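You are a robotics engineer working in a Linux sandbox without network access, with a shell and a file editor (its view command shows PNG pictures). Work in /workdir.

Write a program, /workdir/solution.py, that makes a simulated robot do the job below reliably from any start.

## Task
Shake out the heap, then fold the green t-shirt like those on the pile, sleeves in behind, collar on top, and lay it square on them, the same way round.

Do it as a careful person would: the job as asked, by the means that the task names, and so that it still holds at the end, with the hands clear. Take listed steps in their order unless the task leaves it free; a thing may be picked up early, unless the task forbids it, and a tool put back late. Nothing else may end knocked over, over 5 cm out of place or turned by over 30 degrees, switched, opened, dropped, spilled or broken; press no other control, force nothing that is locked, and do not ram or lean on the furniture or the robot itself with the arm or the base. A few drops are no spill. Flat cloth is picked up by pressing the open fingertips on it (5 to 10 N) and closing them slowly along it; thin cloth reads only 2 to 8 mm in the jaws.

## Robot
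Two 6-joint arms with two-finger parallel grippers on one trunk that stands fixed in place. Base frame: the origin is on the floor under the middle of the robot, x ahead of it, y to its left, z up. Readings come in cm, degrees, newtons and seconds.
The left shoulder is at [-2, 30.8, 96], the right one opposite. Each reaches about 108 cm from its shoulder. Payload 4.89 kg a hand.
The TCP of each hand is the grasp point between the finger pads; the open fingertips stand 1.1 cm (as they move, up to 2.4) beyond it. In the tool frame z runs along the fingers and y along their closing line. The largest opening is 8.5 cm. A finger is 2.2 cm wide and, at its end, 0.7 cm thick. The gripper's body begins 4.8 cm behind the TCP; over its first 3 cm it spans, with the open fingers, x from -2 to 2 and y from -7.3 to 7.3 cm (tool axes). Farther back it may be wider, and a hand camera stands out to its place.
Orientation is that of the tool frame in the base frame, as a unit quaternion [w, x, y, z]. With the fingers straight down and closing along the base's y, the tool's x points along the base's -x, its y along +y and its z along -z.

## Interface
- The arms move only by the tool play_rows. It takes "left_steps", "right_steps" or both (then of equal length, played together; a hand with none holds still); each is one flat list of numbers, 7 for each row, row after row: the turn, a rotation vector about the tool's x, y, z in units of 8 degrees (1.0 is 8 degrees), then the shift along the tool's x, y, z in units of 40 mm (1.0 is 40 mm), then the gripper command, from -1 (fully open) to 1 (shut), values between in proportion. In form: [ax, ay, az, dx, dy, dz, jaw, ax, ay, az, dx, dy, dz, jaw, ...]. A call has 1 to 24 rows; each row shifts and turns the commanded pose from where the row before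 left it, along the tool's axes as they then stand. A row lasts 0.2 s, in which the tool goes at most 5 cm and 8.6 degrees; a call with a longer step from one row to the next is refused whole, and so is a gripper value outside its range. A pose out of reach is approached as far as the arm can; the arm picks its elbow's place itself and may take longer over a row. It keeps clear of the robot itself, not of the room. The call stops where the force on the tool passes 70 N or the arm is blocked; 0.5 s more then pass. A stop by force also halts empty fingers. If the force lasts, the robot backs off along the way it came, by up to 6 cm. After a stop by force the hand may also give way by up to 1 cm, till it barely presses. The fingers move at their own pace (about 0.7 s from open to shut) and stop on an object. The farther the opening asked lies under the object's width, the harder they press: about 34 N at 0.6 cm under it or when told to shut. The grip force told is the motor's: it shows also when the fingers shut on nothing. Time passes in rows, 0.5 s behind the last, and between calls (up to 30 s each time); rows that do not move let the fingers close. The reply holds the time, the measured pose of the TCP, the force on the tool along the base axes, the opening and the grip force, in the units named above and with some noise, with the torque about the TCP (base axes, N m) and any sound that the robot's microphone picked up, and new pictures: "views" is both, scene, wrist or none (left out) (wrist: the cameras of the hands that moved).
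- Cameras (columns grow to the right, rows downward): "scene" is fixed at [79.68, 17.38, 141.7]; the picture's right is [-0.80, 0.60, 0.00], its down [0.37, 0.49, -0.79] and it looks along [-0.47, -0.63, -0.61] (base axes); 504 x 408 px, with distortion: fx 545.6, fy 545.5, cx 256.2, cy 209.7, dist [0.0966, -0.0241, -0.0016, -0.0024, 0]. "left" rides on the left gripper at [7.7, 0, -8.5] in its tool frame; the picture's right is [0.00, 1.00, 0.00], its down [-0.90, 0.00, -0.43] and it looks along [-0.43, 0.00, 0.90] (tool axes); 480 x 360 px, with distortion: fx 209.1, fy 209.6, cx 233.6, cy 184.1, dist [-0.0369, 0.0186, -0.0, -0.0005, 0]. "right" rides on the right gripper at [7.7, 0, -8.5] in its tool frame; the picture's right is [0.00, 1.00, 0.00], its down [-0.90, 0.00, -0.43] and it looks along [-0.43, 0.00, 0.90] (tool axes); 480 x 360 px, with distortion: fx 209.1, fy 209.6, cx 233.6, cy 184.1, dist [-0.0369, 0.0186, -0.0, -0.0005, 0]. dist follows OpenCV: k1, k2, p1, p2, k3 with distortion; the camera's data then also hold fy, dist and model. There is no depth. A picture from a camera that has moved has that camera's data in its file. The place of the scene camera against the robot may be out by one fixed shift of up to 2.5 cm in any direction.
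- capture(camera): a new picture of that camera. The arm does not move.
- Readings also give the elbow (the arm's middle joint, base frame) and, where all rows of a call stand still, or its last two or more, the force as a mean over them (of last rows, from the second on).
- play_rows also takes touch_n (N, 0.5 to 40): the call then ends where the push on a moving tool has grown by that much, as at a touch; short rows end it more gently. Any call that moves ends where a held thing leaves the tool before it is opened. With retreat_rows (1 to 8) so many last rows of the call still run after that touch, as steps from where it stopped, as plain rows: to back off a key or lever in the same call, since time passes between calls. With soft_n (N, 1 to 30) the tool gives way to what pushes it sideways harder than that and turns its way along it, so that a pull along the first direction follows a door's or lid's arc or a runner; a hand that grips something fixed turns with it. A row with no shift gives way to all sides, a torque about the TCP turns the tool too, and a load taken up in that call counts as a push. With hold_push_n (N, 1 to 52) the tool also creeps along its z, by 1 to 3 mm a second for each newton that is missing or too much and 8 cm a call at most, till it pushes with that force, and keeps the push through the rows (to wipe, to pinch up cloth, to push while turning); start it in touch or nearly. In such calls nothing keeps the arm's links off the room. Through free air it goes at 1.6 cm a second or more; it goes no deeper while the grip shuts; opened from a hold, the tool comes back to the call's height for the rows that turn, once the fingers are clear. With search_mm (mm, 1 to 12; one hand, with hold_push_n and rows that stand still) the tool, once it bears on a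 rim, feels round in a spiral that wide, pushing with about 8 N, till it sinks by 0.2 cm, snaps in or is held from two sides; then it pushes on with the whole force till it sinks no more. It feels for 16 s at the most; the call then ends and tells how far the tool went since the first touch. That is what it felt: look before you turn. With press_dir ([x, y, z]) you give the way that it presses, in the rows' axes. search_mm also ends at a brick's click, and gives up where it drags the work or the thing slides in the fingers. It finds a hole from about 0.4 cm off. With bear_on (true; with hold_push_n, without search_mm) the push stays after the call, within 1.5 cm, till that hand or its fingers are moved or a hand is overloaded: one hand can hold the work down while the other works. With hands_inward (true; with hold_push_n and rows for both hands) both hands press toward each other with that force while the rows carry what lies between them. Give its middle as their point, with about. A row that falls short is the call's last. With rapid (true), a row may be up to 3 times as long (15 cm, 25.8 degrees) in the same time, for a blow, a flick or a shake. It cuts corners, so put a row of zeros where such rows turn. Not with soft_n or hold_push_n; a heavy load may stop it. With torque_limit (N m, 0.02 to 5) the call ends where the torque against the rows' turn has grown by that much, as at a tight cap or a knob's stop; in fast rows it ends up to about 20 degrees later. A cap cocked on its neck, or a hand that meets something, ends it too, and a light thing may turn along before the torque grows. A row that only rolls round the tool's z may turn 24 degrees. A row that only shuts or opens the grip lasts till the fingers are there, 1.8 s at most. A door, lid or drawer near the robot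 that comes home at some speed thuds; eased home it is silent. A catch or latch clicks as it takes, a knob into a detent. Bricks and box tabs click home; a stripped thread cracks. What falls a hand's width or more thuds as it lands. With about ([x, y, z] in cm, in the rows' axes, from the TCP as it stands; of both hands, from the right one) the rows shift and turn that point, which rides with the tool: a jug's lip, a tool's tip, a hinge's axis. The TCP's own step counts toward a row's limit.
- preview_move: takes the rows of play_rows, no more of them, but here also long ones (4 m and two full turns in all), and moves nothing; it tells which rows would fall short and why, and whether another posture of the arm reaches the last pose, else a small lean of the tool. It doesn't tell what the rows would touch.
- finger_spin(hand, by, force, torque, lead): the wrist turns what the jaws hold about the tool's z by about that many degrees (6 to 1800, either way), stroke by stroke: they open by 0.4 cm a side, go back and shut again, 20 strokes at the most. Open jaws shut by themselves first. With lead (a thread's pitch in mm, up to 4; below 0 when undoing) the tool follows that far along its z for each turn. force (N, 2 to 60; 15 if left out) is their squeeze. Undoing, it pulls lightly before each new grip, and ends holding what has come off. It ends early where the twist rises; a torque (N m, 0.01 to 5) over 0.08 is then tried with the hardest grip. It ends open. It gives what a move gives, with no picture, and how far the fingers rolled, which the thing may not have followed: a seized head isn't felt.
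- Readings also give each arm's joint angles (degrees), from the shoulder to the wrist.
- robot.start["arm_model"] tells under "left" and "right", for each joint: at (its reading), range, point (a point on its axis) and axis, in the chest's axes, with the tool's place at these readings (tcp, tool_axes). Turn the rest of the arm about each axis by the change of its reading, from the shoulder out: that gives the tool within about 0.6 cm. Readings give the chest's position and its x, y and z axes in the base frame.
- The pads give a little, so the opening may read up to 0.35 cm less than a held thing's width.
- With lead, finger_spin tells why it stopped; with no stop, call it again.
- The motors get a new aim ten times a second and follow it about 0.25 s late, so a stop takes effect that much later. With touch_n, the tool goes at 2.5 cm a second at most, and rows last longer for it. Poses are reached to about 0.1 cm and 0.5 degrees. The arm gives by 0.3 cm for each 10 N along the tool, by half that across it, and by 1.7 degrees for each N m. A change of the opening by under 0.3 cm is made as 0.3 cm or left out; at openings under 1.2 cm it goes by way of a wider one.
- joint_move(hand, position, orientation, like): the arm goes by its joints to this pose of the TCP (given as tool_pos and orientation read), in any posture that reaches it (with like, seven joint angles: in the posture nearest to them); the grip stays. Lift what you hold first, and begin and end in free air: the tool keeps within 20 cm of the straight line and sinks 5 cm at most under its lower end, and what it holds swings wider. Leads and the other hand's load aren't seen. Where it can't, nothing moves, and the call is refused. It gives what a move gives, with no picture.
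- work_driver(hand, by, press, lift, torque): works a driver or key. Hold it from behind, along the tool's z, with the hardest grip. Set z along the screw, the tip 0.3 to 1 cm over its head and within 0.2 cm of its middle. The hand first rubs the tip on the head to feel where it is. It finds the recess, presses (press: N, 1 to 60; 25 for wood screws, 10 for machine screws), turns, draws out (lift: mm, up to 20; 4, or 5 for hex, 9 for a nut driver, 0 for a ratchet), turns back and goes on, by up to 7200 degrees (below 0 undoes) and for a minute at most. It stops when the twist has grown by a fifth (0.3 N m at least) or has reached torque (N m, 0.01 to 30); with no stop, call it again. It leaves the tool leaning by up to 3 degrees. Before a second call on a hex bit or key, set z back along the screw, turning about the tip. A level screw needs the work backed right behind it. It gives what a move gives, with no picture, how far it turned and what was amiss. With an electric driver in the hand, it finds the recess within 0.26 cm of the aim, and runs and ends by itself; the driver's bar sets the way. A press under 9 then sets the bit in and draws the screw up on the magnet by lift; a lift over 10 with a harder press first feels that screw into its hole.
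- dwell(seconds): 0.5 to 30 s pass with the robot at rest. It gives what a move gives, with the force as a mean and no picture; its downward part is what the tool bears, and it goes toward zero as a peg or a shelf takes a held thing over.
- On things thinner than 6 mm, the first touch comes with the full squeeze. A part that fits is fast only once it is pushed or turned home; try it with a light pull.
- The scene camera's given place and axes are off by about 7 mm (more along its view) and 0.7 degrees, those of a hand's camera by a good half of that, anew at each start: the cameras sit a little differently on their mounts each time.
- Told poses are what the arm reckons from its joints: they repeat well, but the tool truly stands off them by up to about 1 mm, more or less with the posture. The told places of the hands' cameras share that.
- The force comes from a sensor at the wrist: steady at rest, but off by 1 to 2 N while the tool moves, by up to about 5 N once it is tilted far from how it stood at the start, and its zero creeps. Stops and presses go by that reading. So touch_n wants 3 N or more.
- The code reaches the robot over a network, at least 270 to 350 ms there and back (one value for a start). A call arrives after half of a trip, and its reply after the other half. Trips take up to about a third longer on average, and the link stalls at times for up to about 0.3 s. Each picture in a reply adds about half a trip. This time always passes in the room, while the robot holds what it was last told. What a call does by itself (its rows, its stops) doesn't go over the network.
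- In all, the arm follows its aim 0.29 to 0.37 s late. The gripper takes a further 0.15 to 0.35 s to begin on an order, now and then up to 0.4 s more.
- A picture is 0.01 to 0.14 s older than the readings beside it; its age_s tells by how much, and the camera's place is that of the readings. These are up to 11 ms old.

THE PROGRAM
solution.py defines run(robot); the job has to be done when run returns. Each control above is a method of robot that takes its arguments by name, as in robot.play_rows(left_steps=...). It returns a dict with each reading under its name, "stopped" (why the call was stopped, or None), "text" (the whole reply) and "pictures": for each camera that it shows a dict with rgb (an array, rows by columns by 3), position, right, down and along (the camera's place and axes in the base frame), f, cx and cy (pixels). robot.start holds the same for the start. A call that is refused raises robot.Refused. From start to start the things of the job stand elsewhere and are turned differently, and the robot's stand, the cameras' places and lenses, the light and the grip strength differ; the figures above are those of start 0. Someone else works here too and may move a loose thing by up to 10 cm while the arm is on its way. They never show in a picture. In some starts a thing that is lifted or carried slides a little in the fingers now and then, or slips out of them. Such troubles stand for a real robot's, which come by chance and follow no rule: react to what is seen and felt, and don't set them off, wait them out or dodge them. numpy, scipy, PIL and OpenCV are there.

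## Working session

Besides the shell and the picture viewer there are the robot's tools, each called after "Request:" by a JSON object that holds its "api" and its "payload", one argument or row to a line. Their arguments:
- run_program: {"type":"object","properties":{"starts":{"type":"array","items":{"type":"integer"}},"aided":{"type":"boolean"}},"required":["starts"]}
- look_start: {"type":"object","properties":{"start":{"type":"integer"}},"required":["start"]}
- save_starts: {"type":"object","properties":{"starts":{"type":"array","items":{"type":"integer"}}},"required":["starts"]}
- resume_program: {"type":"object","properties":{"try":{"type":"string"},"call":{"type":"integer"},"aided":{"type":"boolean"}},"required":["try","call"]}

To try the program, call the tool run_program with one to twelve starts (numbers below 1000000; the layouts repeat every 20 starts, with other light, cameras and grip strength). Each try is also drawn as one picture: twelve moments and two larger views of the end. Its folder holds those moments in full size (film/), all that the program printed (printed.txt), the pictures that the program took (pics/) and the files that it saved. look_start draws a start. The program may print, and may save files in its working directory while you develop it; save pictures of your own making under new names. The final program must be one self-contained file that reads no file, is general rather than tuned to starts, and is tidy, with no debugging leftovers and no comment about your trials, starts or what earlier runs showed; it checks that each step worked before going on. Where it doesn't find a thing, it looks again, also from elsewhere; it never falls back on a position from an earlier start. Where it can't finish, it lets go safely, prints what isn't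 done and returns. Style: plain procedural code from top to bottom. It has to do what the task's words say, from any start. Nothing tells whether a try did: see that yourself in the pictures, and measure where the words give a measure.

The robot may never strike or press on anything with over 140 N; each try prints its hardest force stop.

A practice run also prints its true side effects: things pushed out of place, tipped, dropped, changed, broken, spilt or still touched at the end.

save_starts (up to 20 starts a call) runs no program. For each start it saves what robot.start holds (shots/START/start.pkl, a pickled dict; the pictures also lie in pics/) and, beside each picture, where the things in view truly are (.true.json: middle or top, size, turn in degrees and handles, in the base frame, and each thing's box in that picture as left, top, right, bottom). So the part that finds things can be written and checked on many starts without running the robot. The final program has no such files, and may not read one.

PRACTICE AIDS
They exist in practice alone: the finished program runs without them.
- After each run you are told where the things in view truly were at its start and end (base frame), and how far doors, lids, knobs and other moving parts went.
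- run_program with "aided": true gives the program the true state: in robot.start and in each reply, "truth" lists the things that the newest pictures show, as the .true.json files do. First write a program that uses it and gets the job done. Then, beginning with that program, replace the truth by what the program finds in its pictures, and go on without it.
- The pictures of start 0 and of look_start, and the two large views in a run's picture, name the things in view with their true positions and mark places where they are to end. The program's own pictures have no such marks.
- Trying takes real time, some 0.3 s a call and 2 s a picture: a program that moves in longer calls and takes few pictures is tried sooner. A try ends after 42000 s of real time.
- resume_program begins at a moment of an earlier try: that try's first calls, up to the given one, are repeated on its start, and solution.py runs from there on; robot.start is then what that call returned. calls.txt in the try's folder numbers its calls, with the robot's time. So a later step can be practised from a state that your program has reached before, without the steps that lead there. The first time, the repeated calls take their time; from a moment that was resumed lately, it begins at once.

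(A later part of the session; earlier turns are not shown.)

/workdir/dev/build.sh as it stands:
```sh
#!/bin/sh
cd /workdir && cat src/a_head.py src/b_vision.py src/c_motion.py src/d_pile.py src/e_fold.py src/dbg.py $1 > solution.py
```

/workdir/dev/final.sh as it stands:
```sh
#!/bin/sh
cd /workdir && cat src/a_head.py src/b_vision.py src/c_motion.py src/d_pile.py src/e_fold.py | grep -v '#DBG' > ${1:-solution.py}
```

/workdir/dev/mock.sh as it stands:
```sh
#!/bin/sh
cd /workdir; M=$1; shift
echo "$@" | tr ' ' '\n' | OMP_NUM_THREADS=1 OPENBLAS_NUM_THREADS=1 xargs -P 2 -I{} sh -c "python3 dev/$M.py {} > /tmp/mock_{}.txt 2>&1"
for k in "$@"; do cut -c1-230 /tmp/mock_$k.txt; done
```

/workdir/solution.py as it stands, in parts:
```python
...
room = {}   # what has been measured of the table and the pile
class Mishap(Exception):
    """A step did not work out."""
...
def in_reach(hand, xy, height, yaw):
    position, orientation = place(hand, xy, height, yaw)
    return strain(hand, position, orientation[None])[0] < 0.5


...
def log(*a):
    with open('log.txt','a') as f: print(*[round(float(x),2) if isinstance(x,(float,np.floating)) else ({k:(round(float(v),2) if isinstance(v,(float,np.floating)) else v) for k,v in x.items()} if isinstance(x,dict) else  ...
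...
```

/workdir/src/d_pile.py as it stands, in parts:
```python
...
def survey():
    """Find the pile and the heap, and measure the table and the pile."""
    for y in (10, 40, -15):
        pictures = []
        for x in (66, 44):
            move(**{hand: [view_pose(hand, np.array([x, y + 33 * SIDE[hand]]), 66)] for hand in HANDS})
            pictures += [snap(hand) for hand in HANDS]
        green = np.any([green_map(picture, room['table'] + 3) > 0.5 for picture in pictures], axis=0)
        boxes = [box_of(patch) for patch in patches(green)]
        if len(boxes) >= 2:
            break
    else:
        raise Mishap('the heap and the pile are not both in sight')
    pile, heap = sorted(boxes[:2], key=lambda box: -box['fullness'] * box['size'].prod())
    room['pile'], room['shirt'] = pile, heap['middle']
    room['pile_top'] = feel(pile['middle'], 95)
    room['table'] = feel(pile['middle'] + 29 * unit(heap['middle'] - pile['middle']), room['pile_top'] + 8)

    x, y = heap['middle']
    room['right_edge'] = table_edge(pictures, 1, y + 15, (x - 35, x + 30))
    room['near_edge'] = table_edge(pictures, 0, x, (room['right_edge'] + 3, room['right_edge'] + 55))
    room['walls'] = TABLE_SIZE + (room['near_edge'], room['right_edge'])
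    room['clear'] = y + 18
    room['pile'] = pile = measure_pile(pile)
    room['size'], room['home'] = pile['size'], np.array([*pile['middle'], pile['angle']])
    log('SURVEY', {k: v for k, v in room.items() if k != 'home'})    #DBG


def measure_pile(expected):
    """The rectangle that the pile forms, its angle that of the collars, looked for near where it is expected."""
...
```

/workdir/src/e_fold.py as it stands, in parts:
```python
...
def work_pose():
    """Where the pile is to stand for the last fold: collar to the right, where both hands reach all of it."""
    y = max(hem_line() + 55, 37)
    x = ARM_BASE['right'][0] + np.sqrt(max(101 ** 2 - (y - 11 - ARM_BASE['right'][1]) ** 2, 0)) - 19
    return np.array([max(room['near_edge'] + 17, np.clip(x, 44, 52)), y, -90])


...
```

```bash
cd /workdir && for k in $(seq 0 19); do [ $k = 17 ] || cut -c1-200 /tmp/mock_$k.txt; done; head -30 /tmp/mock_17.txt | cut -c1-200; cut -c1-220 /tmp/m17/log.txt | head -60
```

```text
  start 0 [('outcome', 1007), ('fold_across', 890)] {'clear': ((3.8), 'camera', 'upper')}
0 t 342 102 [] 6
  start 1 [('outcome', 1007), ('fold_across', 890)] {'clear': ((3.8), 'camera', 'upper')}
1 t 343 102 [] 6
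  start 2 [('fold_across', 882), ('pinch', 453)] {'clear': ((2.0), 'elbow', 'hand')}
  start 2 [('outcome', 1007), ('fold_across', 890)] {'clear': ((3.4), 'hand', 'elbow')}
  start 2 [('outcome', 1007), ('fold_across', 895)] {'clear': ((3.9), 'hand', 'elbow')}
2 t 334 101 [] 6
  start 3 [('fold_across', 882), ('pinch', 453)] {'clear': ((0.9), 'upper', 'w2')}
  start 3 [('outcome', 1007), ('fold_sides', 961)] {'clear': ((3.0), 'shoulder', 'w2')}
  start 3 [('release', 468), ('set_jaws', 430)] {'clear': ((3.0), 'shoulder', 'w2')}
  start 3 [('fold_sides', 963), ('release', 469)] {'clear': ((3.7), 'shoulder', 'w2')}
3 t 347 104 [] 6
  start 4 [('outcome', 1007), ('fold_across', 890)] {'clear': ((3.9), 'camera', 'upper')}
4 t 353 107 [] 7
  start 5 [('outcome', 1007), ('fold_across', 890)] {'clear': ((3.8), 'camera', 'upper')}
5 t 338 100 [] 6
  start 6 [('fold_across', 882), ('pinch', 453)] {'clear': ((3.5), 'upper', 'hand')}
6 t 327 98 [] 5
  start 7 [('fold_across', 882), ('pinch', 453)] {'clear': ((3.6), 'upper', 'hand')}
7 t 323 97 [] 5
  start 8 [('fold_across', 882), ('pinch', 453)] {'clear': ((2.9), 'upper', 'hand')}
8 t 332 99 [] 5
  start 9 [('outcome', 1007), ('lay_flat', 853)] {'wall': ((1.8), 'left', 'fingers')}
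  start 9 [('outcome', 1007), ('fold_across', 890)] {'clear': ((3.8), 'camera', 'upper')}
9 t 343 103 [] 6
  start 10 [('fold_across', 882), ('pinch', 453)] {'clear': ((2.9), 'upper', 'hand')}
10 t 316 96 [] 5
  start 11 [('outcome', 1007), ('lay_flat', 853)] {'wall': ((1.6), 'right', 'fingers')}
  start 11 [('fold_across', 882), ('pinch', 453)] {'clear': ((2.7), 'upper', 'w2')}
  start 11 [('outcome', 1007), ('fold_sides', 961)] {'clear': ((3.3), 'shoulder', 'knuckles')}
  start 11 [('release', 468), ('set_jaws', 430)] {'clear': ((3.3), 'shoulder', 'knuckles')}
  start 11 [('fold_sides', 963), ('release', 469)] {'clear': ((2.0), 'shoulder', 'knuckles')}
11 t 324 97 [] 5
  start 12 [('outcome', 1007), ('fold_across', 890)] {'clear': ((3.8), 'camera', 'upper')}
12 t 340 101 [] 6
  start 13 [('outcome', 1007), ('fold_across', 890)] {'clear': ((3.2), 'hand', 'elbow')}
  start 13 [('outcome', 1007), ('fold_across', 895)] {'clear': ((3.6), 'hand', 'elbow')}
13 t 333 101 [] 6
  start 14 [('outcome', 1007), ('lay_flat', 853)] {'wall': ((1.7), 'right', 'fingers')}
  start 14 [('outcome', 1007), ('fold_across', 890)] {'clear': ((3.7), 'camera', 'upper')}
  start 14 [('outcome', 1007), ('fold_across', 895)] {'clear': ((4.0), 'camera', 'upper')}
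14 t 339 102 [] 6
  start 15 [('fold_across', 882), ('pinch', 453)] {'clear': ((3.6), 'upper', 'hand')}
15 t 340 102 [] 6
  start 16 [('fold_across', 882), ('pinch', 453)] {'clear': ((1.0), 'elbow', 'hand')}
  start 16 [('outcome', 1007), ('fold_across', 895)] {'clear': ((3.9), 'knuckles', 'elbow')}
16 t 354 106 [] 7
  start 18 [('outcome', 1007), ('fold_across', 890)] {'clear': ((3.8), 'camera', 'upper')}
18 t 340 101 [] 6
  start 19 [('outcome', 1007), ('lay_flat', 853)] {'wall': ((1.7), 'right', 'fingers')}
  start 19 [('fold_across', 882), ('pinch', 453)] {'clear': ((3.7), 'upper', 'hand')}
19 t 341 102 [] 6
  start 17 [('outcome', 1007), ('lay_flat', 853)] {'right far': ((81.6), [83.0, 23.0, 137.0])}
  start 17 [('fold_across', 882), ('pinch', 453)] {'left j6': (175, ([82., 56., 89.])), 'clear': ((2.7), 'upper', 'hand')}
  start 17 [('outcome', 1007), ('fold_across', 887)] {'clear': ((-1.8), 'elbow', 'w2')}
  start 17 [('outcome', 1007), ('fold_across', 890)] {'left j6': (-173, ([ 71.,  63., 115.]))}
  start 17 [('outcome', 1007), ('fold_across', 895)] {'right far': ((90.3), [79.0, 49.0, 80.0])}
  start 17 [('outcome', 1007), ('fold_across', 895)] {'right far': ((94.5), [79.0, 53.0, 77.0])}
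  start 17 [('release', 468), ('set_jaws', 430)] {'right far': ((94.5), [79.0, 53.0, 77.0])}
  start 17 [('fold_across', 896), ('release', 469)] {'right far': ((93.6), [79.0, 52.0, 78.0])}
  start 17 [('fold_across', 898), ('park', 514)] {'right far': ((83.1), [73.0, 44.0, 84.0])}
  start 17 [('outcome', 1007), ('lay_flat', 853)] {'right far': ((81.6), [83.0, 23.0, 137.0])}
  start 17 [('fold_across', 882), ('pinch', 453)] {'left j6': (175, ([82., 56., 89.])), 'clear': ((2.7), 'upper', 'hand')}
  start 17 [('outcome', 1007), ('fold_across', 887)] {'clear': ((-1.8), 'elbow', 'w2')}
  start 17 [('outcome', 1007), ('fold_across', 890)] {'left j6': (-173, ([ 71.,  63., 115.]))}
  start 17 [('outcome', 1007), ('fold_across', 895)] {'right far': ((90.3), [79.0, 49.0, 80.0])}
  start 17 [('outcome', 1007), ('fold_across', 895)] {'right far': ((94.5), [79.0, 53.0, 77.0])}
  start 17 [('release', 468), ('set_jaws', 430)] {'right far': ((94.5), [79.0, 53.0, 77.0])}
  start 17 [('fold_across', 896), ('release', 469)] {'right far': ((93.6), [79.0, 52.0, 78.0])}
  start 17 [('fold_across', 898), ('park', 514)] {'right far': ((83.1), [73.0, 44.0, 84.0])}
  start 17 [('outcome', 1007), ('lay_flat', 853)] {'right far': ((81.6), [83.0, 23.0, 137.0])}
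  start 17 [('fold_across', 882), ('pinch', 453)] {'left j6': (175, ([82., 56., 89.])), 'clear': ((2.7), 'upper', 'hand')}
  start 17 [('outcome', 1007), ('fold_across', 887)] {'clear': ((-1.8), 'elbow', 'w2')}
  start 17 [('outcome', 1007), ('fold_across', 890)] {'left j6': (-173, ([ 71.,  63., 115.]))}
  start 17 [('outcome', 1007), ('fold_across', 895)] {'right far': ((90.3), [79.0, 49.0, 80.0])}
  start 17 [('outcome', 1007), ('fold_across', 895)] {'right far': ((94.5), [79.0, 53.0, 77.0])}
  start 17 [('release', 468), ('set_jaws', 430)] {'right far': ((94.5), [79.0, 53.0, 77.0])}
  start 17 [('fold_across', 896), ('release', 469)] {'right far': ((93.6), [79.0, 52.0, 78.0])}
  start 17 [('fold_across', 898), ('park', 514)] {'right far': ((83.1), [73.0, 44.0, 84.0])}
  start 17 [('outcome', 1007), ('lay_flat', 853)] {'right far': ((81.6), [83.0, 23.0, 137.0])}
  start 17 [('fold_across', 882), ('pinch', 453)] {'left j6': (175, ([82., 56., 89.])), 'clear': ((2.7), 'upper', 'hand')}
  start 17 [('outcome', 1007), ('fold_across', 887)] {'clear': ((-1.8), 'elbow', 'w2')}
felt t 17.2 | l [59.89, 98.18, 82.49] F[0.0, 0.0, 0.0] gap 8.5 g 0 j -28.5 | r [50.11, -23.0, 131.3] F[0.0, 0.0, 0.0] gap 8.5 g 0 j 37.1
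felt t 26.9 | l [66.94, 70.05, 75.1] F[0.0, 0.0, 0.0] gap 8.5 g 0 j -28.5 | r [50.11, -23.0, 131.3] F[0.0, 0.0, 0.0] gap 8.5 g 0 j 37.1
  pile {'middle': array([60.05, 98.27]), 'angle': -10.0, 'size': array([34.86, 28.61]), 'fullness': 0.97} (array([77.44, 95.08]), -10.0) None None
SURVEY {'table': 74.0, 'walls': array([115.03, 173.03]), 'right_edge': 20.03, 'loaded': False, 'end': 45, 'pile': {'middle': array([60.05, 98.27]), 'angle': np.float64(-10.00381414426356), 'size': array([34.86, 28.61]), 
PUSH from [ 60.05  98.27 -10.  ] to [ 52.03 112.03 -90.  ] via [ 78.  83. -40.]
down t 45.3 | l [38.72, 112.24, 75.35] F[0.0, 0.0, 0.0] gap 8.5 g 0 j -28.5 | r [48.0, -35.0, 116.0] F[0.0, 0.0, 0.0] gap 8.5 g 0 j 37.1
pushed t 51.0 | l [69.19, 103.51, 75.35] F[0.0, 0.0, 0.0] gap 8.5 g 0 j -28.5 | r [48.0, -35.0, 116.0] F[0.0, 0.0, 0.0] gap 8.5 g 0 j 37.1
  pile {'middle': array([78.86, 83.43]), 'angle': -40.63, 'size': array([34.83, 28.58]), 'fullness': 0.98} (array([92.08, 71.67]), np.float64(-40.8061431286167)) None None
PUSH from [ 78.86  83.43 -40.63] to [ 52.03 112.03 -90.  ] via [ 69.  89. -60.]
down t 65.8 | l [90.51, 61.03, 75.35] F[0.0, 0.0, 0.0] gap 8.5 g 0 j -28.5 | r [48.0, -35.0, 116.0] F[0.0, 0.0, 0.0] gap 8.5 g 0 j 37.1
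pushed t 69.3 | l [70.81, 67.02, 75.35] F[0.0, 0.0, 0.0] gap 8.5 g 0 j -28.5 | r [48.0, -35.0, 116.0] F[0.0, 0.0, 0.0] gap 8.5 g 0 j 37.1
  pile {'middle': array([68.22, 87.92]), 'angle': -60.32, 'size': array([34.83, 28.69]), 'fullness': 0.97} (array([76.96, 72.38]), np.float64(-60.15148281146881)) None None
PUSH from [ 68.22  87.92 -60.32] to [ 52.03 112.03 -90.  ] via [ 52.03 112.03 -90.  ]
down t 85.1 | l [78.87, 67.02, 75.35] F[0.0, 0.0, 0.0] gap 8.5 g 0 j -28.5 | r [48.0, -35.0, 116.0] F[0.0, 0.0, 0.0] gap 8.5 g 0 j 37.1
pushed t 90.8 | l [50.93, 92.1, 75.35] F[0.0, 0.0, 0.0] gap 8.5 g 0 j -28.5 | r [48.0, -35.0, 116.0] F[0.0, 0.0, 0.0] gap 8.5 g 0 j 37.1
  pile {'middle': array([ 51.77, 111.63]), 'angle': -90.35, 'size': array([34.92, 28.29]), 'fullness': 0.98} (array([51.57, 93.65]), np.float64(-90.16384663552334)) None None
CORNER [85.58 45.65] None
pinched t 110.4 | l [85.53, 45.64, 77.3] F[0.0, 0.0, 0.0] gap 0.6 g 30 j -28.5 | r [48.0, -35.0, 116.0] F[0.0, 0.0, 0.0] gap 8.5 g 0 j 37.1
high t 118.8 | l [62.0, 48.03, 171.0] F[0.0, 0.0, 0.0] gap 0.6 g 30 j -28.5 | r [40.22, 28.83, 111.0] F[0.0, 0.0, 0.0] gap 8.5 g 0 j 37.1
TIP [61.5  39.03 94.5 ] None
air grasp t 134.3 | l [62.0, 48.03, 171.0] F[0.0, 0.0, 0.0] gap 0.6 g 30 j -28.5 | r [62.76, 41.05, 95.23] F[0.0, 0.0, 0.0] gap 0.6 g 30 j 37.1
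spread t 138.2 | l [52.0, 81.08, 132.0] F[0.0, 0.0, 0.0] gap 0.6 g 30 j -28.5 | r [52.0, 6.98, 132.0] F[0.0, 0.0, 0.0] gap 0.6 g 30 j 37.1
DIAG [51.95 67.07] 137.35 1 1.0 None
pinched t 158.3 | l [42.64, 46.42, 77.3] F[0.0, 0.0, 0.0] gap 0.6 g 30 j -28.5 | r [83.72, 6.98, 84.0] F[0.0, 0.0, 0.0] gap 0.6 g 30 j 37.1
side hold t 164.9 | l [70.0, 80.53, 138.0] F[0.0, 0.0, 0.0] gap 0.6 g 30 j -28.5 | r [70.0, 23.03, 138.0] F[0.0, 0.0, 0.0] gap 0.6 g 30 j 37.1
out 45
FRONT (array([60.02, 87.73]), 90.0) None None
FLAT -24.98 23.02 [(np.float64(-65.73359903746295), np.float64(-1.7335990374629509)), (np.float64(-65.73359903746295), np.float64(0.2664009625370483)), (np.float64(-65.73359903746295), np.float64(-1.7335990374629526))]
pinched t 192.4 | l [82.38, 54.8, 77.26] F[0.0, 0.0, 0.0] gap 0.6 g 30 j -28.5 | r [39.11, 52.47, 76.74] F[0.0, 0.0, 0.0] gap 0.6 g 30 j 37.1
cross hang t 207.2 | l [32.43, 19.08, 115.0] F[0.0, 0.0, 0.0] gap 0.6 g 30 j -28.5 | r [76.0, 15.27, 115.0] F[0.0, 0.0, 0.0] gap 0.6 g 30 j 37.1
FRONT (array([54.6 , 21.66]), np.float64(-95.00480166879527)) None None
HALF [(np.float64(-34.22309282718664), np.float64(-2.603282147752674)), (np.float64(-34.24843450274142), np.float64(-0.09453573279179879)), (np.float64(-34.255498239616706), np.float64(0.3310648042378057)), (np.float64(-
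  pile {'middle': array([ 51.79, 111.63]), 'angle': -90.45, 'size': array([34.9 , 28.33]), 'fullness': 0.98} (array([51.57, 93.65]), np.float64(-90.16384663552334)) None None
PUSH from [ 51.79 111.63 -90.45] to [ 52.03  79.18 -90.  ] via None
MISHAP fold_shirt: the pile could not be brought within reach t 234.8 | l [51.49, 99.93, 119.25] F[0.0, 0.0, 0.0] gap 8.5 g 0 j -28.5 | r [48.0, -35.0, 116.0] F[0.0, 0.0, 0.0] gap 8.5 g 0 j 37.1
  pile {'middle': array([ 51.82, 111.63]), 'angle': -90.47, 'size': array([34.89, 28.38]), 'fullness': 0.98} (array([51.57, 93.65]), np.float64(-90.16384663552334)) None None
  spread [55.37 21.3 ] 266.1 1.0 -1 [19.5  39.08]
CORNER [37.75 55.38] None
pinched t 260.5 | l [37.69, 55.37, 77.3] F[0.0, 0.0, 0.0] gap 0.6 g 30 j -28.5 | r [48.0, -35.0, 116.0] F[0.0, 0.0, 0.0] gap 8.5 g 0 j 37.1
high t 268.9 | l [62.0, 48.03, 171.0] F[0.0, 0.0, 0.0] gap 0.6 g 30 j -28.5 | r [40.22, 28.82, 111.0] F[0.0, 0.0, 0.0] gap 8.5 g 0 j 37.1
TIP [61.5  39.03 94.5 ] None
air grasp t 284.4 | l [62.0, 48.03, 171.0] F[0.0, 0.0, 0.0] gap 0.6 g 30 j -28.5 | r [62.76, 41.06, 95.23] F[0.0, 0.0, 0.0] gap 0.6 g 30 j 37.1
spread t 288.3 | l [52.0, 81.08, 132.0] F[0.0, 0.0, 0.0] gap 0.6 g 30 j -28.5 | r [52.0, 6.98, 132.0] F[0.0, 0.0, 0.0] gap 0.6 g 30 j 37.1
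DIAG [51.95 67.08] 137.35 1 1.0 None
pinched t 308.4 | l [42.64, 46.43, 77.3] F[0.0, 0.0, 0.0] gap 0.6 g 30 j -28.5 | r [83.72, 6.98, 84.0] F[0.0, 0.0, 0.0] gap 0.6 g 30 j 37.1
side hold t 315.0 | l [70.0, 80.53, 138.0] F[0.0, 0.0, 0.0] gap 0.6 g 30 j -28.5 | r [70.0, 23.03, 138.0] F[0.0, 0.0, 0.0] gap 0.6 g 30 j 37.1
out 45
FRONT (array([60.02, 87.73]), 90.0) None None
FLAT -24.98 23.02 [(np.float64(-65.72685173817098), np.float64(-1.7268517381709776)), (np.float64(-65.72685173817098), np.float64(0.2731482618290216)), (np.float64(-65.72685173817098), np.float64(-1.7268517381709794))]
pinched t 342.5 | l [82.39, 54.79, 77.26] F[0.0, 0.0, 0.0] gap 0.6 g 30 j -28.5 | r [39.12, 52.47, 76.74] F[0.0, 0.0, 0.0] gap 0.6 g 30 j 37.1
cross hang t 357.3 | l [32.43, 19.09, 115.0] F[0.0, 0.0, 0.0] gap 0.6 g 30 j -28.5 | r [76.0, 15.27, 115.0] F[0.0, 0.0, 0.0] gap 0.6 g 30 j 37.1
FRONT (array([54.61, 21.66]), np.float64(-94.99165239390976)) None None
HALF [(np.float64(-34.23140441667918), np.float64(-2.6115926145336714)), (np.float64(-34.25536434203307), np.float64(-0.10152877458100704)), (np.float64(-34.2597788912314), np.float64(0.32690241671591946)), (np.float64(-
  pile {'middle': array([ 51.84, 111.63]), 'angle': -90.45, 'size': array([34.9 , 28.43]), 'fullness': 0.98} (array([51.57, 93.65]), np.float64(-90.16384663552334)) None None
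PUSH from [ 51.84 111.63 -90.45] to [ 52.03  79.18 -90.  ] via None
MISHAP fold_shirt: the pile could not be brought within reach t 384.9 | l [51.54, 99.94, 119.25] F[0.0, 0.0, 0.0] gap 8.5 g 0 j -28.5 | r [48.0, -35.0, 116.0] F[0.0, 0.0, 0.0] gap 8.5 g 0 j 37.1
  pile {'middle': array([ 51.75, 111.62]), 'angle': -90.0, 'size': array([35.  , 28.25]), 'fullness': 0.98} (array([51.57, 93.65]), np.float64(-90.16384663552334)) None None
  spread [55.37 21.29] 266.09 1.0 -1 [19.5  39.08]
CORNER [37.75 55.38] None
pinched t 410.6 | l [37.69, 55.38, 77.3] F[0.0, 0.0, 0.0] gap 0.6 g 30 j -28.5 | r [48.0, -35.0, 116.0] F[0.0, 0.0, 0.0] gap 8.5 g 0 j 37.1
```

Request:
{"api": "look_start", "payload": {
  "start": 17
}}

```text
t: 0.0
left_tool_pos: [55.97, 53.87, 102.89]
left_orientation: [0.0, 0.0, 1.0, 0.0]
left_wrist_force: [0.0, 0.0, 0.0]
left_moment: [0.0, 0.0, 0.0]
left_finger_gap: 8.53
left_grasp_force: 0.0
left_joint angles: [-28.5, 2.8, 0.0, 104.0, 106.8, 90.0, -28.5]
left_elbow: [8.19, 42.41, 138.39]
right_tool_pos: [47.01, 5.92, 111.24]
right_orientation: [0.0, -0.001, 1.0, 0.0]
right_wrist_force: [0.0, 0.0, 0.0]
right_moment: [0.0, 0.0, 0.0]
right_finger_gap: 8.53
right_grasp_force: 0.1
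right_joint angles: [37.2, 17.0, 0.0, 74.7, 91.7, 90.0, 37.1]
right_elbow: [15.48, -33.88, 136.59]
chest position: [-0.01, -0.01, 95.99]
chest axes: [[1.0, 0.0, 0.0], [0.0, 1.0, 0.0], [0.0, 0.0, 1.0]]
pictures: runs/026_start17/pics/000_scene.png, runs/026_start17/pics/000_right.png, runs/026_start17/pics/000_left.png
```

View /workdir/runs/026_start17/pics/000_scene.png

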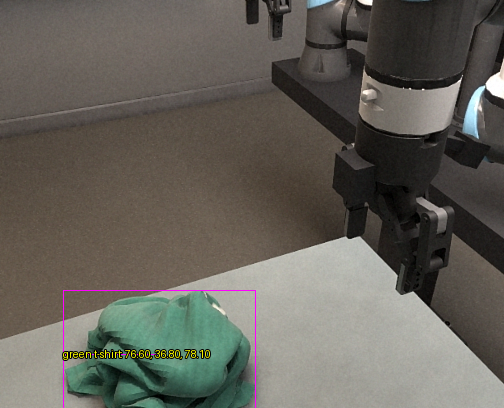

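```bash
cd /workdir && python3 - <<'E'
def sub(f,a,b):
    s=open(f).read(); assert s.count(a)==1,(f,a,s.count(a)); open(f,'w').write(s.replace(a,b))
F='src/e_fold.py'; D='src/d_pile.py'
sub(D,'''    log('SURVEY', {k: v for k, v in room.items() if k != 'home'})    #DBG
''','''    log('SURVEY', {k: v for k, v in room.items() if k != 'home'})    #DBG
    if not in_reach('right', work_pose()[:2] + (17, -13), 30, 90):
        raise Mishap('too little of the table is within reach of the right hand')
''')
E
dev/build.sh && dev/mock.sh m11 0 1 2 3 4 5 6 7 8 9 10 11 12 13 14 15 16 17 18 19 2>&1 | grep -v "^  start"; for f in "inspect:1" "shake_out:9" "lay_flat:4" "fold_sides:6"; do echo $f; FAIL="$f" dev/mock.sh m11 3 13 | grep -v "^  start"; done; dev/final.sh && python3 - <<'E'
import ast,builtins
s=open('/workdir/solution.py').read(); t=ast.parse(s)
defined=set(dir(builtins))
for n in ast.walk(t):
    if isinstance(n,(ast.FunctionDef,ast.ClassDef)): defined.add(n.name)
    elif isinstance(n,ast.Name) and isinstance(n.ctx,ast.Store): defined.add(n.id)
    elif isinstance(n,ast.arg): defined.add(n.arg)
    elif isinstance(n,ast.alias): defined.add(n.asname or n.name)
    elif isinstance(n,ast.ExceptHandler) and n.name: defined.add(n.name)
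used={n.id for n in ast.walk(t) if isinstance(n,ast.Name) and isinstance(n.ctx,ast.Load)}
print('undefined',used-defined); print('unused',{n.name for n in t.body if isinstance(n,ast.FunctionDef)}-used, {n.id for n in ast.walk(t) if isinstance(n,ast.Name) and isinstance(n.ctx,ast.Store)}-used)
exec(s,{}); print('ok',len(s.splitlines()))
E
```

```text
0 t 342 102 [] 6
1 t 343 102 [] 6
2 t 334 101 [] 6
3 t 347 104 [] 6
4 t 353 107 [] 7
5 t 338 100 [] 6
6 t 327 98 [] 5
7 t 323 97 [] 5
8 t 332 99 [] 5
9 t 343 103 [] 6
10 t 316 96 [] 5
11 t 324 97 [] 5
12 t 340 101 [] 6
13 t 333 101 [] 6
14 t 339 102 [] 6
15 t 340 102 [] 6
16 t 354 106 [] 7
Nothing is done: too little of the table is within reach of the right hand.
17 t 76 22 ['MISHAP survey: too little of the table is within reach of the right hand t 31.3 | l [60.26', 'MISHAP survey: too little of the table is within reach of the right hand t 69.0 | l [60.34'] 0
18 t 340 101 [] 6
19 t 341 102 [] 6
inspect:1
   injected in inspect
3 t 637 191 ['MISHAP fold_shirt: injected in inspect t 294.4 | l [52.16, 59.93, 120.3] F[0.0, 0.0, 0.0] '] 9
   injected in inspect
13 t 602 185 ['MISHAP fold_shirt: injected in inspect t 286.0 | l [62.11, 39.22, 120.29] F[0.0, 0.0, 0.0]'] 8
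shake_out:9
   injected in shake_out
3 t 406 122 ['MISHAP fold_shirt: injected in shake_out t 124.2 | l [62.0, 28.97, 171.0] F[0.0, 0.0, 0.0]'] 6
   injected in shake_out
13 t 390 119 ['MISHAP fold_shirt: injected in shake_out t 119.8 | l [62.0, 5.0, 171.0] F[0.0, 0.0, 0.0] g'] 6
lay_flat:4
   injected in lay_flat
3 t 448 137 ['MISHAP fold_shirt: injected in lay_flat t 161.9 | l [70.0, 61.47, 138.0] F[0.0, 0.0, 0.0] '] 6
   injected in lay_flat
13 t 434 134 ['MISHAP fold_shirt: injected in lay_flat t 157.9 | l [70.0, 27.5, 138.0] F[0.0, 0.0, 0.0] g'] 6
fold_sides:6
   injected in fold_sides
3 t 600 179 ['MISHAP fold_shirt: injected in fold_sides t 276.8 | l [59.28, 71.52, 109.9] F[0.0, 0.0, 0.'] 9
   injected in fold_sides
13 t 565 173 ['MISHAP fold_shirt: injected in fold_sides t 269.0 | l [69.2, 50.85, 109.91] F[0.0, 0.0, 0.'] 8
undefined set()
unused {'run'} {'_'}
ok 1060
```

Request:
{"api": "run_program", "payload": {
  "starts": [1103,1125,1146,1169,1190,1216,1238,1253,1271,1282,1308,1321]
}}

```text
start 1103: the program ran to its end; ended at 870 s after 282 calls; force stops 0; side effects: none; picture: runs/027_start1103/film.png
truly, at the start (base frame, cm): green t-shirt middle [56.8, 19.2, 78.1], its own corners (two of the hem, then the upper outer ends) [[68.8, 13.9, 74.3], [54.3, 17.6, 74.2], [69.8, 25.0, 74.1], [61.9, 9.7, 74.1]], the middle of its top edge [45.8, 26.8, 74.8], 13% lying open; folded green t-shirt middle [49.7, 80.0, 77.8], turned -77.0 degrees
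truly, at the end (base frame, cm): green t-shirt middle [48.1, 81.2, 80.0], its own corners (two of the hem, then the upper outer ends) [[63.5, 89.5, 79.0], [62.4, 79.7, 79.1], [49.4, 87.8, 80.5], [55.8, 80.1, 78.9]], the middle of its top edge [64.9, 83.2, 79.3], 28% lying open; folded green t-shirt middle [48.9, 80.5, 77.8], turned -76.0 degrees

start 1125: the program ran to its end; ended at 369 s after 117 calls; force stops 0; side effects: none; picture: runs/027_start1125/film.png
truly, at the start (base frame, cm): green t-shirt middle [55.5, -36.8, 78.1], its own corners (two of the hem, then the upper outer ends) [[68.7, -36.5, 74.3], [54.0, -39.3, 74.2], [64.9, -26.0, 74.2], [64.2, -43.2, 74.1]], the middle of its top edge [42.4, -34.6, 74.8], 13% lying open; folded green t-shirt middle [49.9, 24.9, 77.8], turned -97.0 degrees; folded green t-shirt middle [50.2, 25.2, 75.9], turned -99.0 degrees; shirt board middle [50.4, 25.0, 74.4], turned -98.0 degrees
truly, at the end (base frame, cm): green t-shirt middle [48.3, 23.1, 80.1], its own corners (two of the hem, then the upper outer ends) [[61.3, 20.8, 79.3], [60.2, 11.9, 80.1], [52.6, 25.9, 79.7], [53.6, 17.2, 78.9]], the middle of its top edge [66.3, 21.1, 79.0], 28% lying open

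start 1146: the program ran to its end; ended at 402 s after 132 calls; force stops 0; side effects: none; picture: runs/027_start1146/film.png
truly, at the start (base frame, cm): green t-shirt middle [61.1, 2.9, 78.1], its own corners (two of the hem, then the upper outer ends) [[74.0, 0.6, 74.3], [59.1, 0.7, 74.2], [72.3, 11.7, 74.1], [68.4, -5.1, 74.1]], the middle of its top edge [48.6, 7.5, 74.8], 13% lying open; folded green t-shirt middle [58.7, 66.8, 77.8], turned -100.0 degrees
truly, at the end (base frame, cm): green t-shirt middle [56.0, 66.0, 80.1], its own corners (two of the hem, then the upper outer ends) [[70.3, 62.8, 79.0], [68.9, 57.8, 79.2], [61.8, 68.3, 79.7], [60.5, 60.2, 78.9]], the middle of its top edge [73.4, 63.0, 79.0], 27% lying open; folded green t-shirt middle [57.3, 66.0, 77.8], turned -100.0 degrees; folded green t-shirt middle [57.7, 66.3, 75.9], turned -102.0 degrees; shirt board middle [57.8, 66.1, 74.4], turned -101.0 degrees

start 1169: the program ran to its end; ended at 363 s after 122 calls; force stops 0; side effects: none; picture: runs/027_start1169/film.png
truly, at the start (base frame, cm): green t-shirt middle [51.3, -4.8, 78.1], its own corners (two of the hem, then the upper outer ends) [[63.8, -8.8, 74.3], [49.1, -6.7, 74.2], [63.7, 2.4, 74.1], [57.4, -13.7, 74.1]], the middle of its top edge [39.6, 1.5, 74.8], 13% lying open
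truly, at the end (base frame, cm): green t-shirt middle [45.4, 54.2, 80.0], its own corners (two of the hem, then the upper outer ends) [[58.7, 57.9, 79.3], [60.0, 51.1, 79.0], [49.4, 60.0, 79.8], [52.4, 50.3, 78.9]], the middle of its top edge [62.9, 55.8, 79.0], 28% lying open; folded green t-shirt middle [46.9, 54.5, 77.8], turned -83.0 degrees; folded green t-shirt middle [47.2, 54.9, 75.9], turned -84.0 degrees; shirt board middle [47.4, 54.8, 74.4], turned -84.0 degrees

start 1190: the program ran to its end; ended at 363 s after 117 calls; force stops 0; side effects: none; picture: runs/027_start1190/film.png
truly, at the start (base frame, cm): green t-shirt middle [63.0, 11.0, 78.1], its own corners (two of the hem, then the upper outer ends) [[75.5, 6.9, 74.3], [60.7, 9.1, 74.2], [75.4, 18.1, 74.1], [69.1, 2.1, 74.1]], the middle of its top edge [51.3, 17.4, 74.8], 13% lying open
truly, at the end (base frame, cm): green t-shirt middle [51.7, 65.7, 80.0], its own corners (two of the hem, then the upper outer ends) [[66.4, 63.6, 79.0], [61.3, 59.1, 79.7], [58.3, 68.4, 80.0], [55.7, 59.6, 78.9]], the middle of its top edge [68.7, 59.1, 79.0], 29% lying open; folded green t-shirt middle [52.5, 64.6, 77.8], turned -108.0 degrees; folded green t-shirt middle [52.9, 64.9, 75.9], turned -109.0 degrees; shirt board middle [53.1, 64.7, 74.4], turned -108.0 degrees

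start 1216: the program ran to its end; ended at 384 s after 119 calls; force stops 0; side effects: none; picture: runs/027_start1216/film.png
truly, at the start (base frame, cm): green t-shirt middle [71.1, -1.0, 78.1], its own corners (two of the hem, then the upper outer ends) [[84.0, 1.4, 74.3], [70.0, -3.7, 74.2], [78.6, 11.1, 74.1], [80.7, -6.0, 74.1]], the middle of its top edge [57.8, -1.0, 74.8], 13% lying open
truly, at the end (base frame, cm): green t-shirt middle [64.7, 61.6, 80.1], its own corners (two of the hem, then the upper outer ends) [[77.9, 56.6, 79.0], [76.8, 51.4, 79.3], [70.1, 66.7, 80.5], [68.0, 55.6, 78.9]], the middle of its top edge [81.2, 55.7, 79.0], 27% lying open; folded green t-shirt middle [65.6, 60.8, 77.8], turned -107.0 degrees

start 1238: the program ran to its end; ended at 384 s after 120 calls; force stops 0; side effects: none; picture: runs/027_start1238/film.png
truly, at the start (base frame, cm): green t-shirt middle [64.5, -12.3, 78.1], its own corners (two of the hem, then the upper outer ends) [[76.7, -17.2, 74.3], [62.1, -14.0, 74.2], [77.4, -6.1, 74.2], [70.0, -21.6, 74.1]], the middle of its top edge [53.3, -5.1, 74.8], 13% lying open; folded green t-shirt middle [50.4, 46.6, 77.8], turned -80.0 degrees
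truly, at the end (base frame, cm): green t-shirt middle [50.2, 46.3, 80.1], its own corners (two of the hem, then the upper outer ends) [[64.3, 49.7, 79.0], [67.2, 43.9, 79.0], [52.4, 51.5, 79.8], [55.4, 42.9, 78.9]], the middle of its top edge [67.3, 49.0, 79.2], 28% lying open; folded green t-shirt middle [51.6, 46.4, 77.8], turned -79.0 degrees; folded green t-shirt middle [51.9, 46.8, 75.9], turned -81.0 degrees; shirt board middle [52.1, 46.6, 74.4], turned -80.0 degrees

start 1253: the program ran to its end; ended at 374 s after 121 calls; force stops 0; side effects: none; picture: runs/027_start1253/film.png
truly, at the start (base frame, cm): green t-shirt middle [78.5, -20.5, 78.1], its own corners (two of the hem, then the upper outer ends) [[91.1, -24.3, 74.3], [76.3, -22.4, 74.2], [90.8, -13.1, 74.2], [84.8, -29.3, 74.1]], the middle of its top edge [66.7, -14.4, 74.8], 13% lying open
truly, at the end (base frame, cm): green t-shirt middle [67.5, 43.5, 80.1], its own corners (two of the hem, then the upper outer ends) [[76.8, 49.3, 79.0], [81.0, 41.8, 79.3], [70.8, 50.4, 80.0], [73.9, 41.4, 78.9]], the middle of its top edge [84.7, 48.0, 79.0], 28% lying open

start 1271: the program ran to its end; ended at 376 s after 119 calls; force stops 0; side effects: none; picture: runs/027_start1271/film.png
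truly, at the start (base frame, cm): green t-shirt middle [60.8, 13.3, 78.1], its own corners (two of the hem, then the upper outer ends) [[73.5, 16.9, 74.3], [59.9, 10.6, 74.2], [67.2, 26.1, 74.2], [70.8, 9.3, 74.1]], the middle of its top edge [47.5, 12.2, 74.8], 13% lying open; folded green t-shirt middle [45.7, 70.2, 77.8], turned -98.0 degrees
truly, at the end (base frame, cm): green t-shirt middle [44.5, 70.3, 80.1], its own corners (two of the hem, then the upper outer ends) [[59.5, 71.9, 79.0], [55.0, 62.4, 79.4], [50.9, 72.8, 79.8], [50.7, 66.1, 78.9]], the middle of its top edge [60.7, 67.9, 79.0], 28% lying open; folded green t-shirt middle [45.2, 69.6, 77.8], turned -97.0 degrees; shirt board middle [45.7, 69.7, 74.4], turned -98.0 degrees

start 1282: the program ran to its end; ended at 386 s after 124 calls; force stops 0; side effects: none; picture: runs/027_start1282/film.png
truly, at the start (base frame, cm): green t-shirt middle [74.8, -9.2, 78.1], its own corners (two of the hem, then the upper outer ends) [[88.0, -9.1, 74.3], [73.2, -11.7, 74.2], [84.3, 1.4, 74.1], [83.4, -15.8, 74.1]], the middle of its top edge [61.7, -6.8, 74.8], 13% lying open
truly, at the end (base frame, cm): green t-shirt middle [62.2, 55.5, 80.0], its own corners (two of the hem, then the upper outer ends) [[76.8, 51.8, 79.0], [76.3, 47.3, 79.0], [66.8, 58.1, 80.2], [66.1, 48.4, 78.9]], the middle of its top edge [80.0, 52.8, 79.0], 28% lying open; folded green t-shirt middle [63.8, 55.1, 77.8], turned -101.0 degrees; folded green t-shirt middle [64.1, 55.5, 75.9], turned -103.0 degrees

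start 1308: the program ran to its end; ended at 374 s after 119 calls; force stops 0; side effects: none; picture: runs/027_start1308/film.png
truly, at the start (base frame, cm): green t-shirt middle [71.4, 9.3, 78.1], its own corners (two of the hem, then the upper outer ends) [[84.5, 7.7, 74.3], [69.6, 7.0, 74.2], [82.3, 18.6, 74.1], [79.1, 1.7, 74.1]], the middle of its top edge [58.8, 13.3, 74.7], 13% lying open
truly, at the end (base frame, cm): green t-shirt middle [52.5, 65.8, 80.0], its own corners (two of the hem, then the upper outer ends) [[67.4, 65.8, 79.0], [67.0, 58.8, 79.0], [55.8, 69.8, 79.7], [57.8, 60.8, 79.1]], the middle of its top edge [69.6, 63.2, 79.0], 28% lying open; folded green t-shirt middle [53.2, 65.8, 77.8], turned -95.0 degrees; shirt board middle [53.7, 66.0, 74.4], turned -95.0 degrees

start 1321: the program ran to its end; ended at 356 s after 116 calls; force stops 0; side effects: none; picture: runs/027_start1321/film.png
truly, at the start (base frame, cm): green t-shirt middle [77.7, -8.1, 78.1], its own corners (two of the hem, then the upper outer ends) [[90.8, -6.9, 74.3], [76.3, -10.7, 74.2], [86.3, 3.3, 74.2], [86.8, -14.0, 74.1]], the middle of its top edge [64.5, -6.9, 74.8], 13% lying open
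truly, at the end (base frame, cm): green t-shirt middle [62.5, 58.2, 80.0], its own corners (two of the hem, then the upper outer ends) [[75.7, 61.7, 79.0], [79.0, 55.8, 80.1], [65.1, 63.8, 80.4], [67.7, 54.0, 78.9]], the middle of its top edge [79.7, 63.0, 79.1], 28% lying open; folded green t-shirt middle [64.1, 58.3, 77.8], turned -74.0 degrees; folded green t-shirt middle [64.4, 58.8, 75.9], turned -76.0 degrees; shirt board middle [64.6, 58.7, 74.4], turned -75.0 degrees
```

```bash
cd /workdir && cp solution.py old/clean_027.py && cp -r src old/src_027 && for d in runs/027_*; do echo $d $(ls $d/pics | wc -l) $(cat $d/printed.txt); done; ls runs/027_start1103/film; cat dev/v10.py dev/stk.py dev/zoom.py dev/mont.py dev/geo.py
```

```text
runs/027_start1103 108
runs/027_start1125 46
runs/027_start1146 50
runs/027_start1169 48
runs/027_start1190 46
runs/027_start1216 48
runs/027_start1238 48
runs/027_start1253 48
runs/027_start1271 46
runs/027_start1282 48
runs/027_start1308 46
runs/027_start1321 46
00_0s.png
01_29s.png
02_72s.png
03_96s.png
04_143s.png
05_188s.png
06_276s.png
07_351s.png
08_490s.png
09_606s.png
10_795s.png
11_870s.png
import sys,glob,os,re,json,ast; sys.path.insert(0,'/workdir/dev')
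from geo import *
exec(open('/workdir/src/a_head.py').read()+open('/workdir/src/b_vision.py').read())
np.set_printoptions(precision=1,suppress=True,linewidth=200,sign=' ')
R=[]
for d in sys.argv[1:]:
    fs=[f for f in sorted(glob.glob(d+'/pics/*_left.json')) if 'true' not in f]; H=[json.load(open(f))['position'][2]-74 for f in fs]
    ks=[k for k in range(len(fs)) if abs(H[k]-56)<.6]
    k=ks[-1]; top=78.8
    p=loadpic(fs[k-1][:-4]+'png'); o=np.array(p['position'][:2])
    m=min(patches(green_map(p,top-1)>.5),key=lambda m:np.linalg.norm(MAP[m].mean(0)-o)); b=box_of(m,-90); f=front_of(p,top,m)
    q=loadpic(fs[k][:-4]+'png'); z=top+2; s=patches((green_map(q,z-1)>.5)&within(b,15))[0]; g=front_of(q,z,s)
    def ed(m):
        lat=np.array([span(m,b['middle'],b['angle'],1,u) for u in (-13,-6,0,6,12)]); al=np.array([span(m,b['middle'],b['angle'],0,v) for v in (-11,0,11)])
        return np.concatenate([-lat[:,0],lat[:,1],-al[:,0],al[:,1]])
    e0,e1=ed(m),ed(s); n=(g[0]-f[0])@frame(b['angle']); r=np.concatenate([e1-e0,n]); R.append(r)
    print('%-14s'%d[5:],'near',r[:5],'far',r[5:10],'fold',r[10:13],'top',r[13:16],'neck',n,'pile w %.1f'%(e0[2]+e0[7]))
for nm,r in (('mean',np.mean(R,0)),('sd',np.std(R,0)),('max',np.max(R,0))): print('%-14s'%nm,'near',r[:5],'far',r[5:10],'fold',r[10:13],'top',r[13:16],'neck',r[16:])
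print('pile',e0)
import sys,glob,os,json
top=[];side=[]
for d in sys.argv[1:]:
    fs=[f for f in sorted(glob.glob(d+'/pics/*_left.json')) if 'true' not in f]; H=[json.load(open(f))['position'][2]-74 for f in fs]
    for k in range(len(fs)-1):
        if abs(H[k]-56)<.6 and abs(H[k+1]-28)<.6: top.append(fs[k][:-4]+'png:80.5'); side.append(fs[k+1][:-4]+'png')
os.system('python3 dev/zoom.py 4 24 '+' '.join(top)); os.system('python3 dev/mont.py view/b.jpg 4 1 '+' '.join(side))
import sys,glob,os; sys.path.insert(0,'/workdir/dev')
from geo import *
exec(open('/workdir/src/a_head.py').read()+open('/workdir/src/b_vision.py').read())
# usage: zoom.py cols half z files... : rectified view around the green patch nearest the picture's middle, 5 cm ticks
cols,half=int(sys.argv[1]),float(sys.argv[2]); ims=[]
for a in sys.argv[3:]:
    f,z=(a.split(':')+['75.5'])[:2]; z=float(z); p=loadpic(f)
    o=np.array(p['position']); c=(o+np.array(p['along'])*(z-o[2])/p['along'][2])[:2]
    P=patches(green_map(p,z)>.5)
    if P: c=min((MAP[m].mean(0) for m in P),key=lambda q:np.linalg.norm(q-c))
    s=230/half; im=ortho(p,z,x0=c[0]-half,x1=c[0]+half,y0=c[1]-half,y1=c[1]+half,s=s)[...,::-1].copy()[:456,:456]
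    for i in np.arange(-40,41,5):
        for j in np.arange(-40,41,5): cv2.circle(im,(int((half+i)*s),int((half+j)*s)),1,(0,0,255),-1)
    cv2.putText(im,f.split('/')[1][:3]+' s'+f.split('start')[1].split('/')[0]+' '+os.path.basename(f)[:3],(3,14),0,.5,(0,255,255),1); ims.append(im)
while len(ims)%cols: ims.append(ims[0]*0)
cv2.imwrite('/workdir/view/a.jpg',np.vstack([np.hstack(ims[i:i+cols]) for i in range(0,len(ims),cols)]),[1,90])
import sys,cv2,numpy as np,glob,os
# usage: mont.py out cols scale files...
out,cols,sc=sys.argv[1],int(sys.argv[2]),float(sys.argv[3]); fs=sys.argv[4:]
ims=[]
for f in fs:
    im=cv2.imread(f); im=cv2.resize(im,None,fx=sc,fy=sc,interpolation=cv2.INTER_AREA if sc<1 else cv2.INTER_CUBIC)
    lab=f.split('/')[1][:3]+f.split('/')[1].split('start')[-1].join([':',' ']) if f.startswith('runs') else ''
    cv2.putText(im,lab+os.path.basename(f)[:-4],(3,13),0,.45,(0,255,255),1); ims.append(im)
H=max(i.shape[0] for i in ims);W=max(i.shape[1] for i in ims)
rows=-(-len(ims)//cols); M=np.zeros((rows*H,cols*W,3),np.uint8)
for k,i in enumerate(ims): M[k//cols*H:k//cols*H+i.shape[0],k%cols*W:k%cols*W+i.shape[1]]=i
cv2.imwrite(out,M)
import numpy as np, cv2, pickle, json
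def K_of(p): return np.array([[p['f'],0,p['cx']],[0,p.get('fy',p['f']),p['cy']],[0,0,1.]])
def Rc(p): return np.array([p['right'],p['down'],p['along']],float)
def project(p,P):
    P=np.asarray(P,float).reshape(-1,3)
    c=(P-np.array(p['position']))@Rc(p).T
    z=np.maximum(c[:,2],1e-3)
    x=c[:,0]/z;y=c[:,1]/z
    k1,k2,p1,p2,k3=p['dist']; r2=np.minimum(x*x+y*y,4)
    g=1+k1*r2+k2*r2*r2+k3*r2**3
    xd=x*g+2*p1*x*y+p2*(r2+2*x*x); yd=y*g+p1*(r2+2*y*y)+2*p2*x*y
    uv=np.stack([xd*p['f']+p['cx'],yd*p.get('fy',p['f'])+p['cy']],1)
    uv[(c[:,2]<=1)|(x*x+y*y>3.9)]=-1000
    return uv
def rays(p,uv):
    n=cv2.undistortPoints(np.asarray(uv,float).reshape(-1,1,2),K_of(p),np.array(p['dist'],float)).reshape(-1,2)
    return np.c_[n,np.ones(len(n))]@Rc(p)
def on_plane(p,uv,z):
    d=rays(p,uv); o=np.array(p['position']); return o+d*((z-o[2])/d[:,2])[:,None]
def ortho(p,z,x0=10,x1=120,y0=-70,y1=130,s=4):
    xs=np.arange(x1,x0,-1/s); ys=np.arange(y1,y0,-1/s)
    X,Y=np.meshgrid(xs,ys,indexing='ij')
    uv=project(p,np.stack([X.ravel(),Y.ravel(),np.full(X.size,z)],1)).astype(np.float32).reshape(*X.shape,2)
    return cv2.remap(p['rgb'],uv[...,0],uv[...,1],cv2.INTER_LINEAR)
def loadpic(path):
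    p=json.load(open(path.replace('.png','.json'))); p['rgb']=cv2.imread(path)[...,::-1].copy(); return p
```

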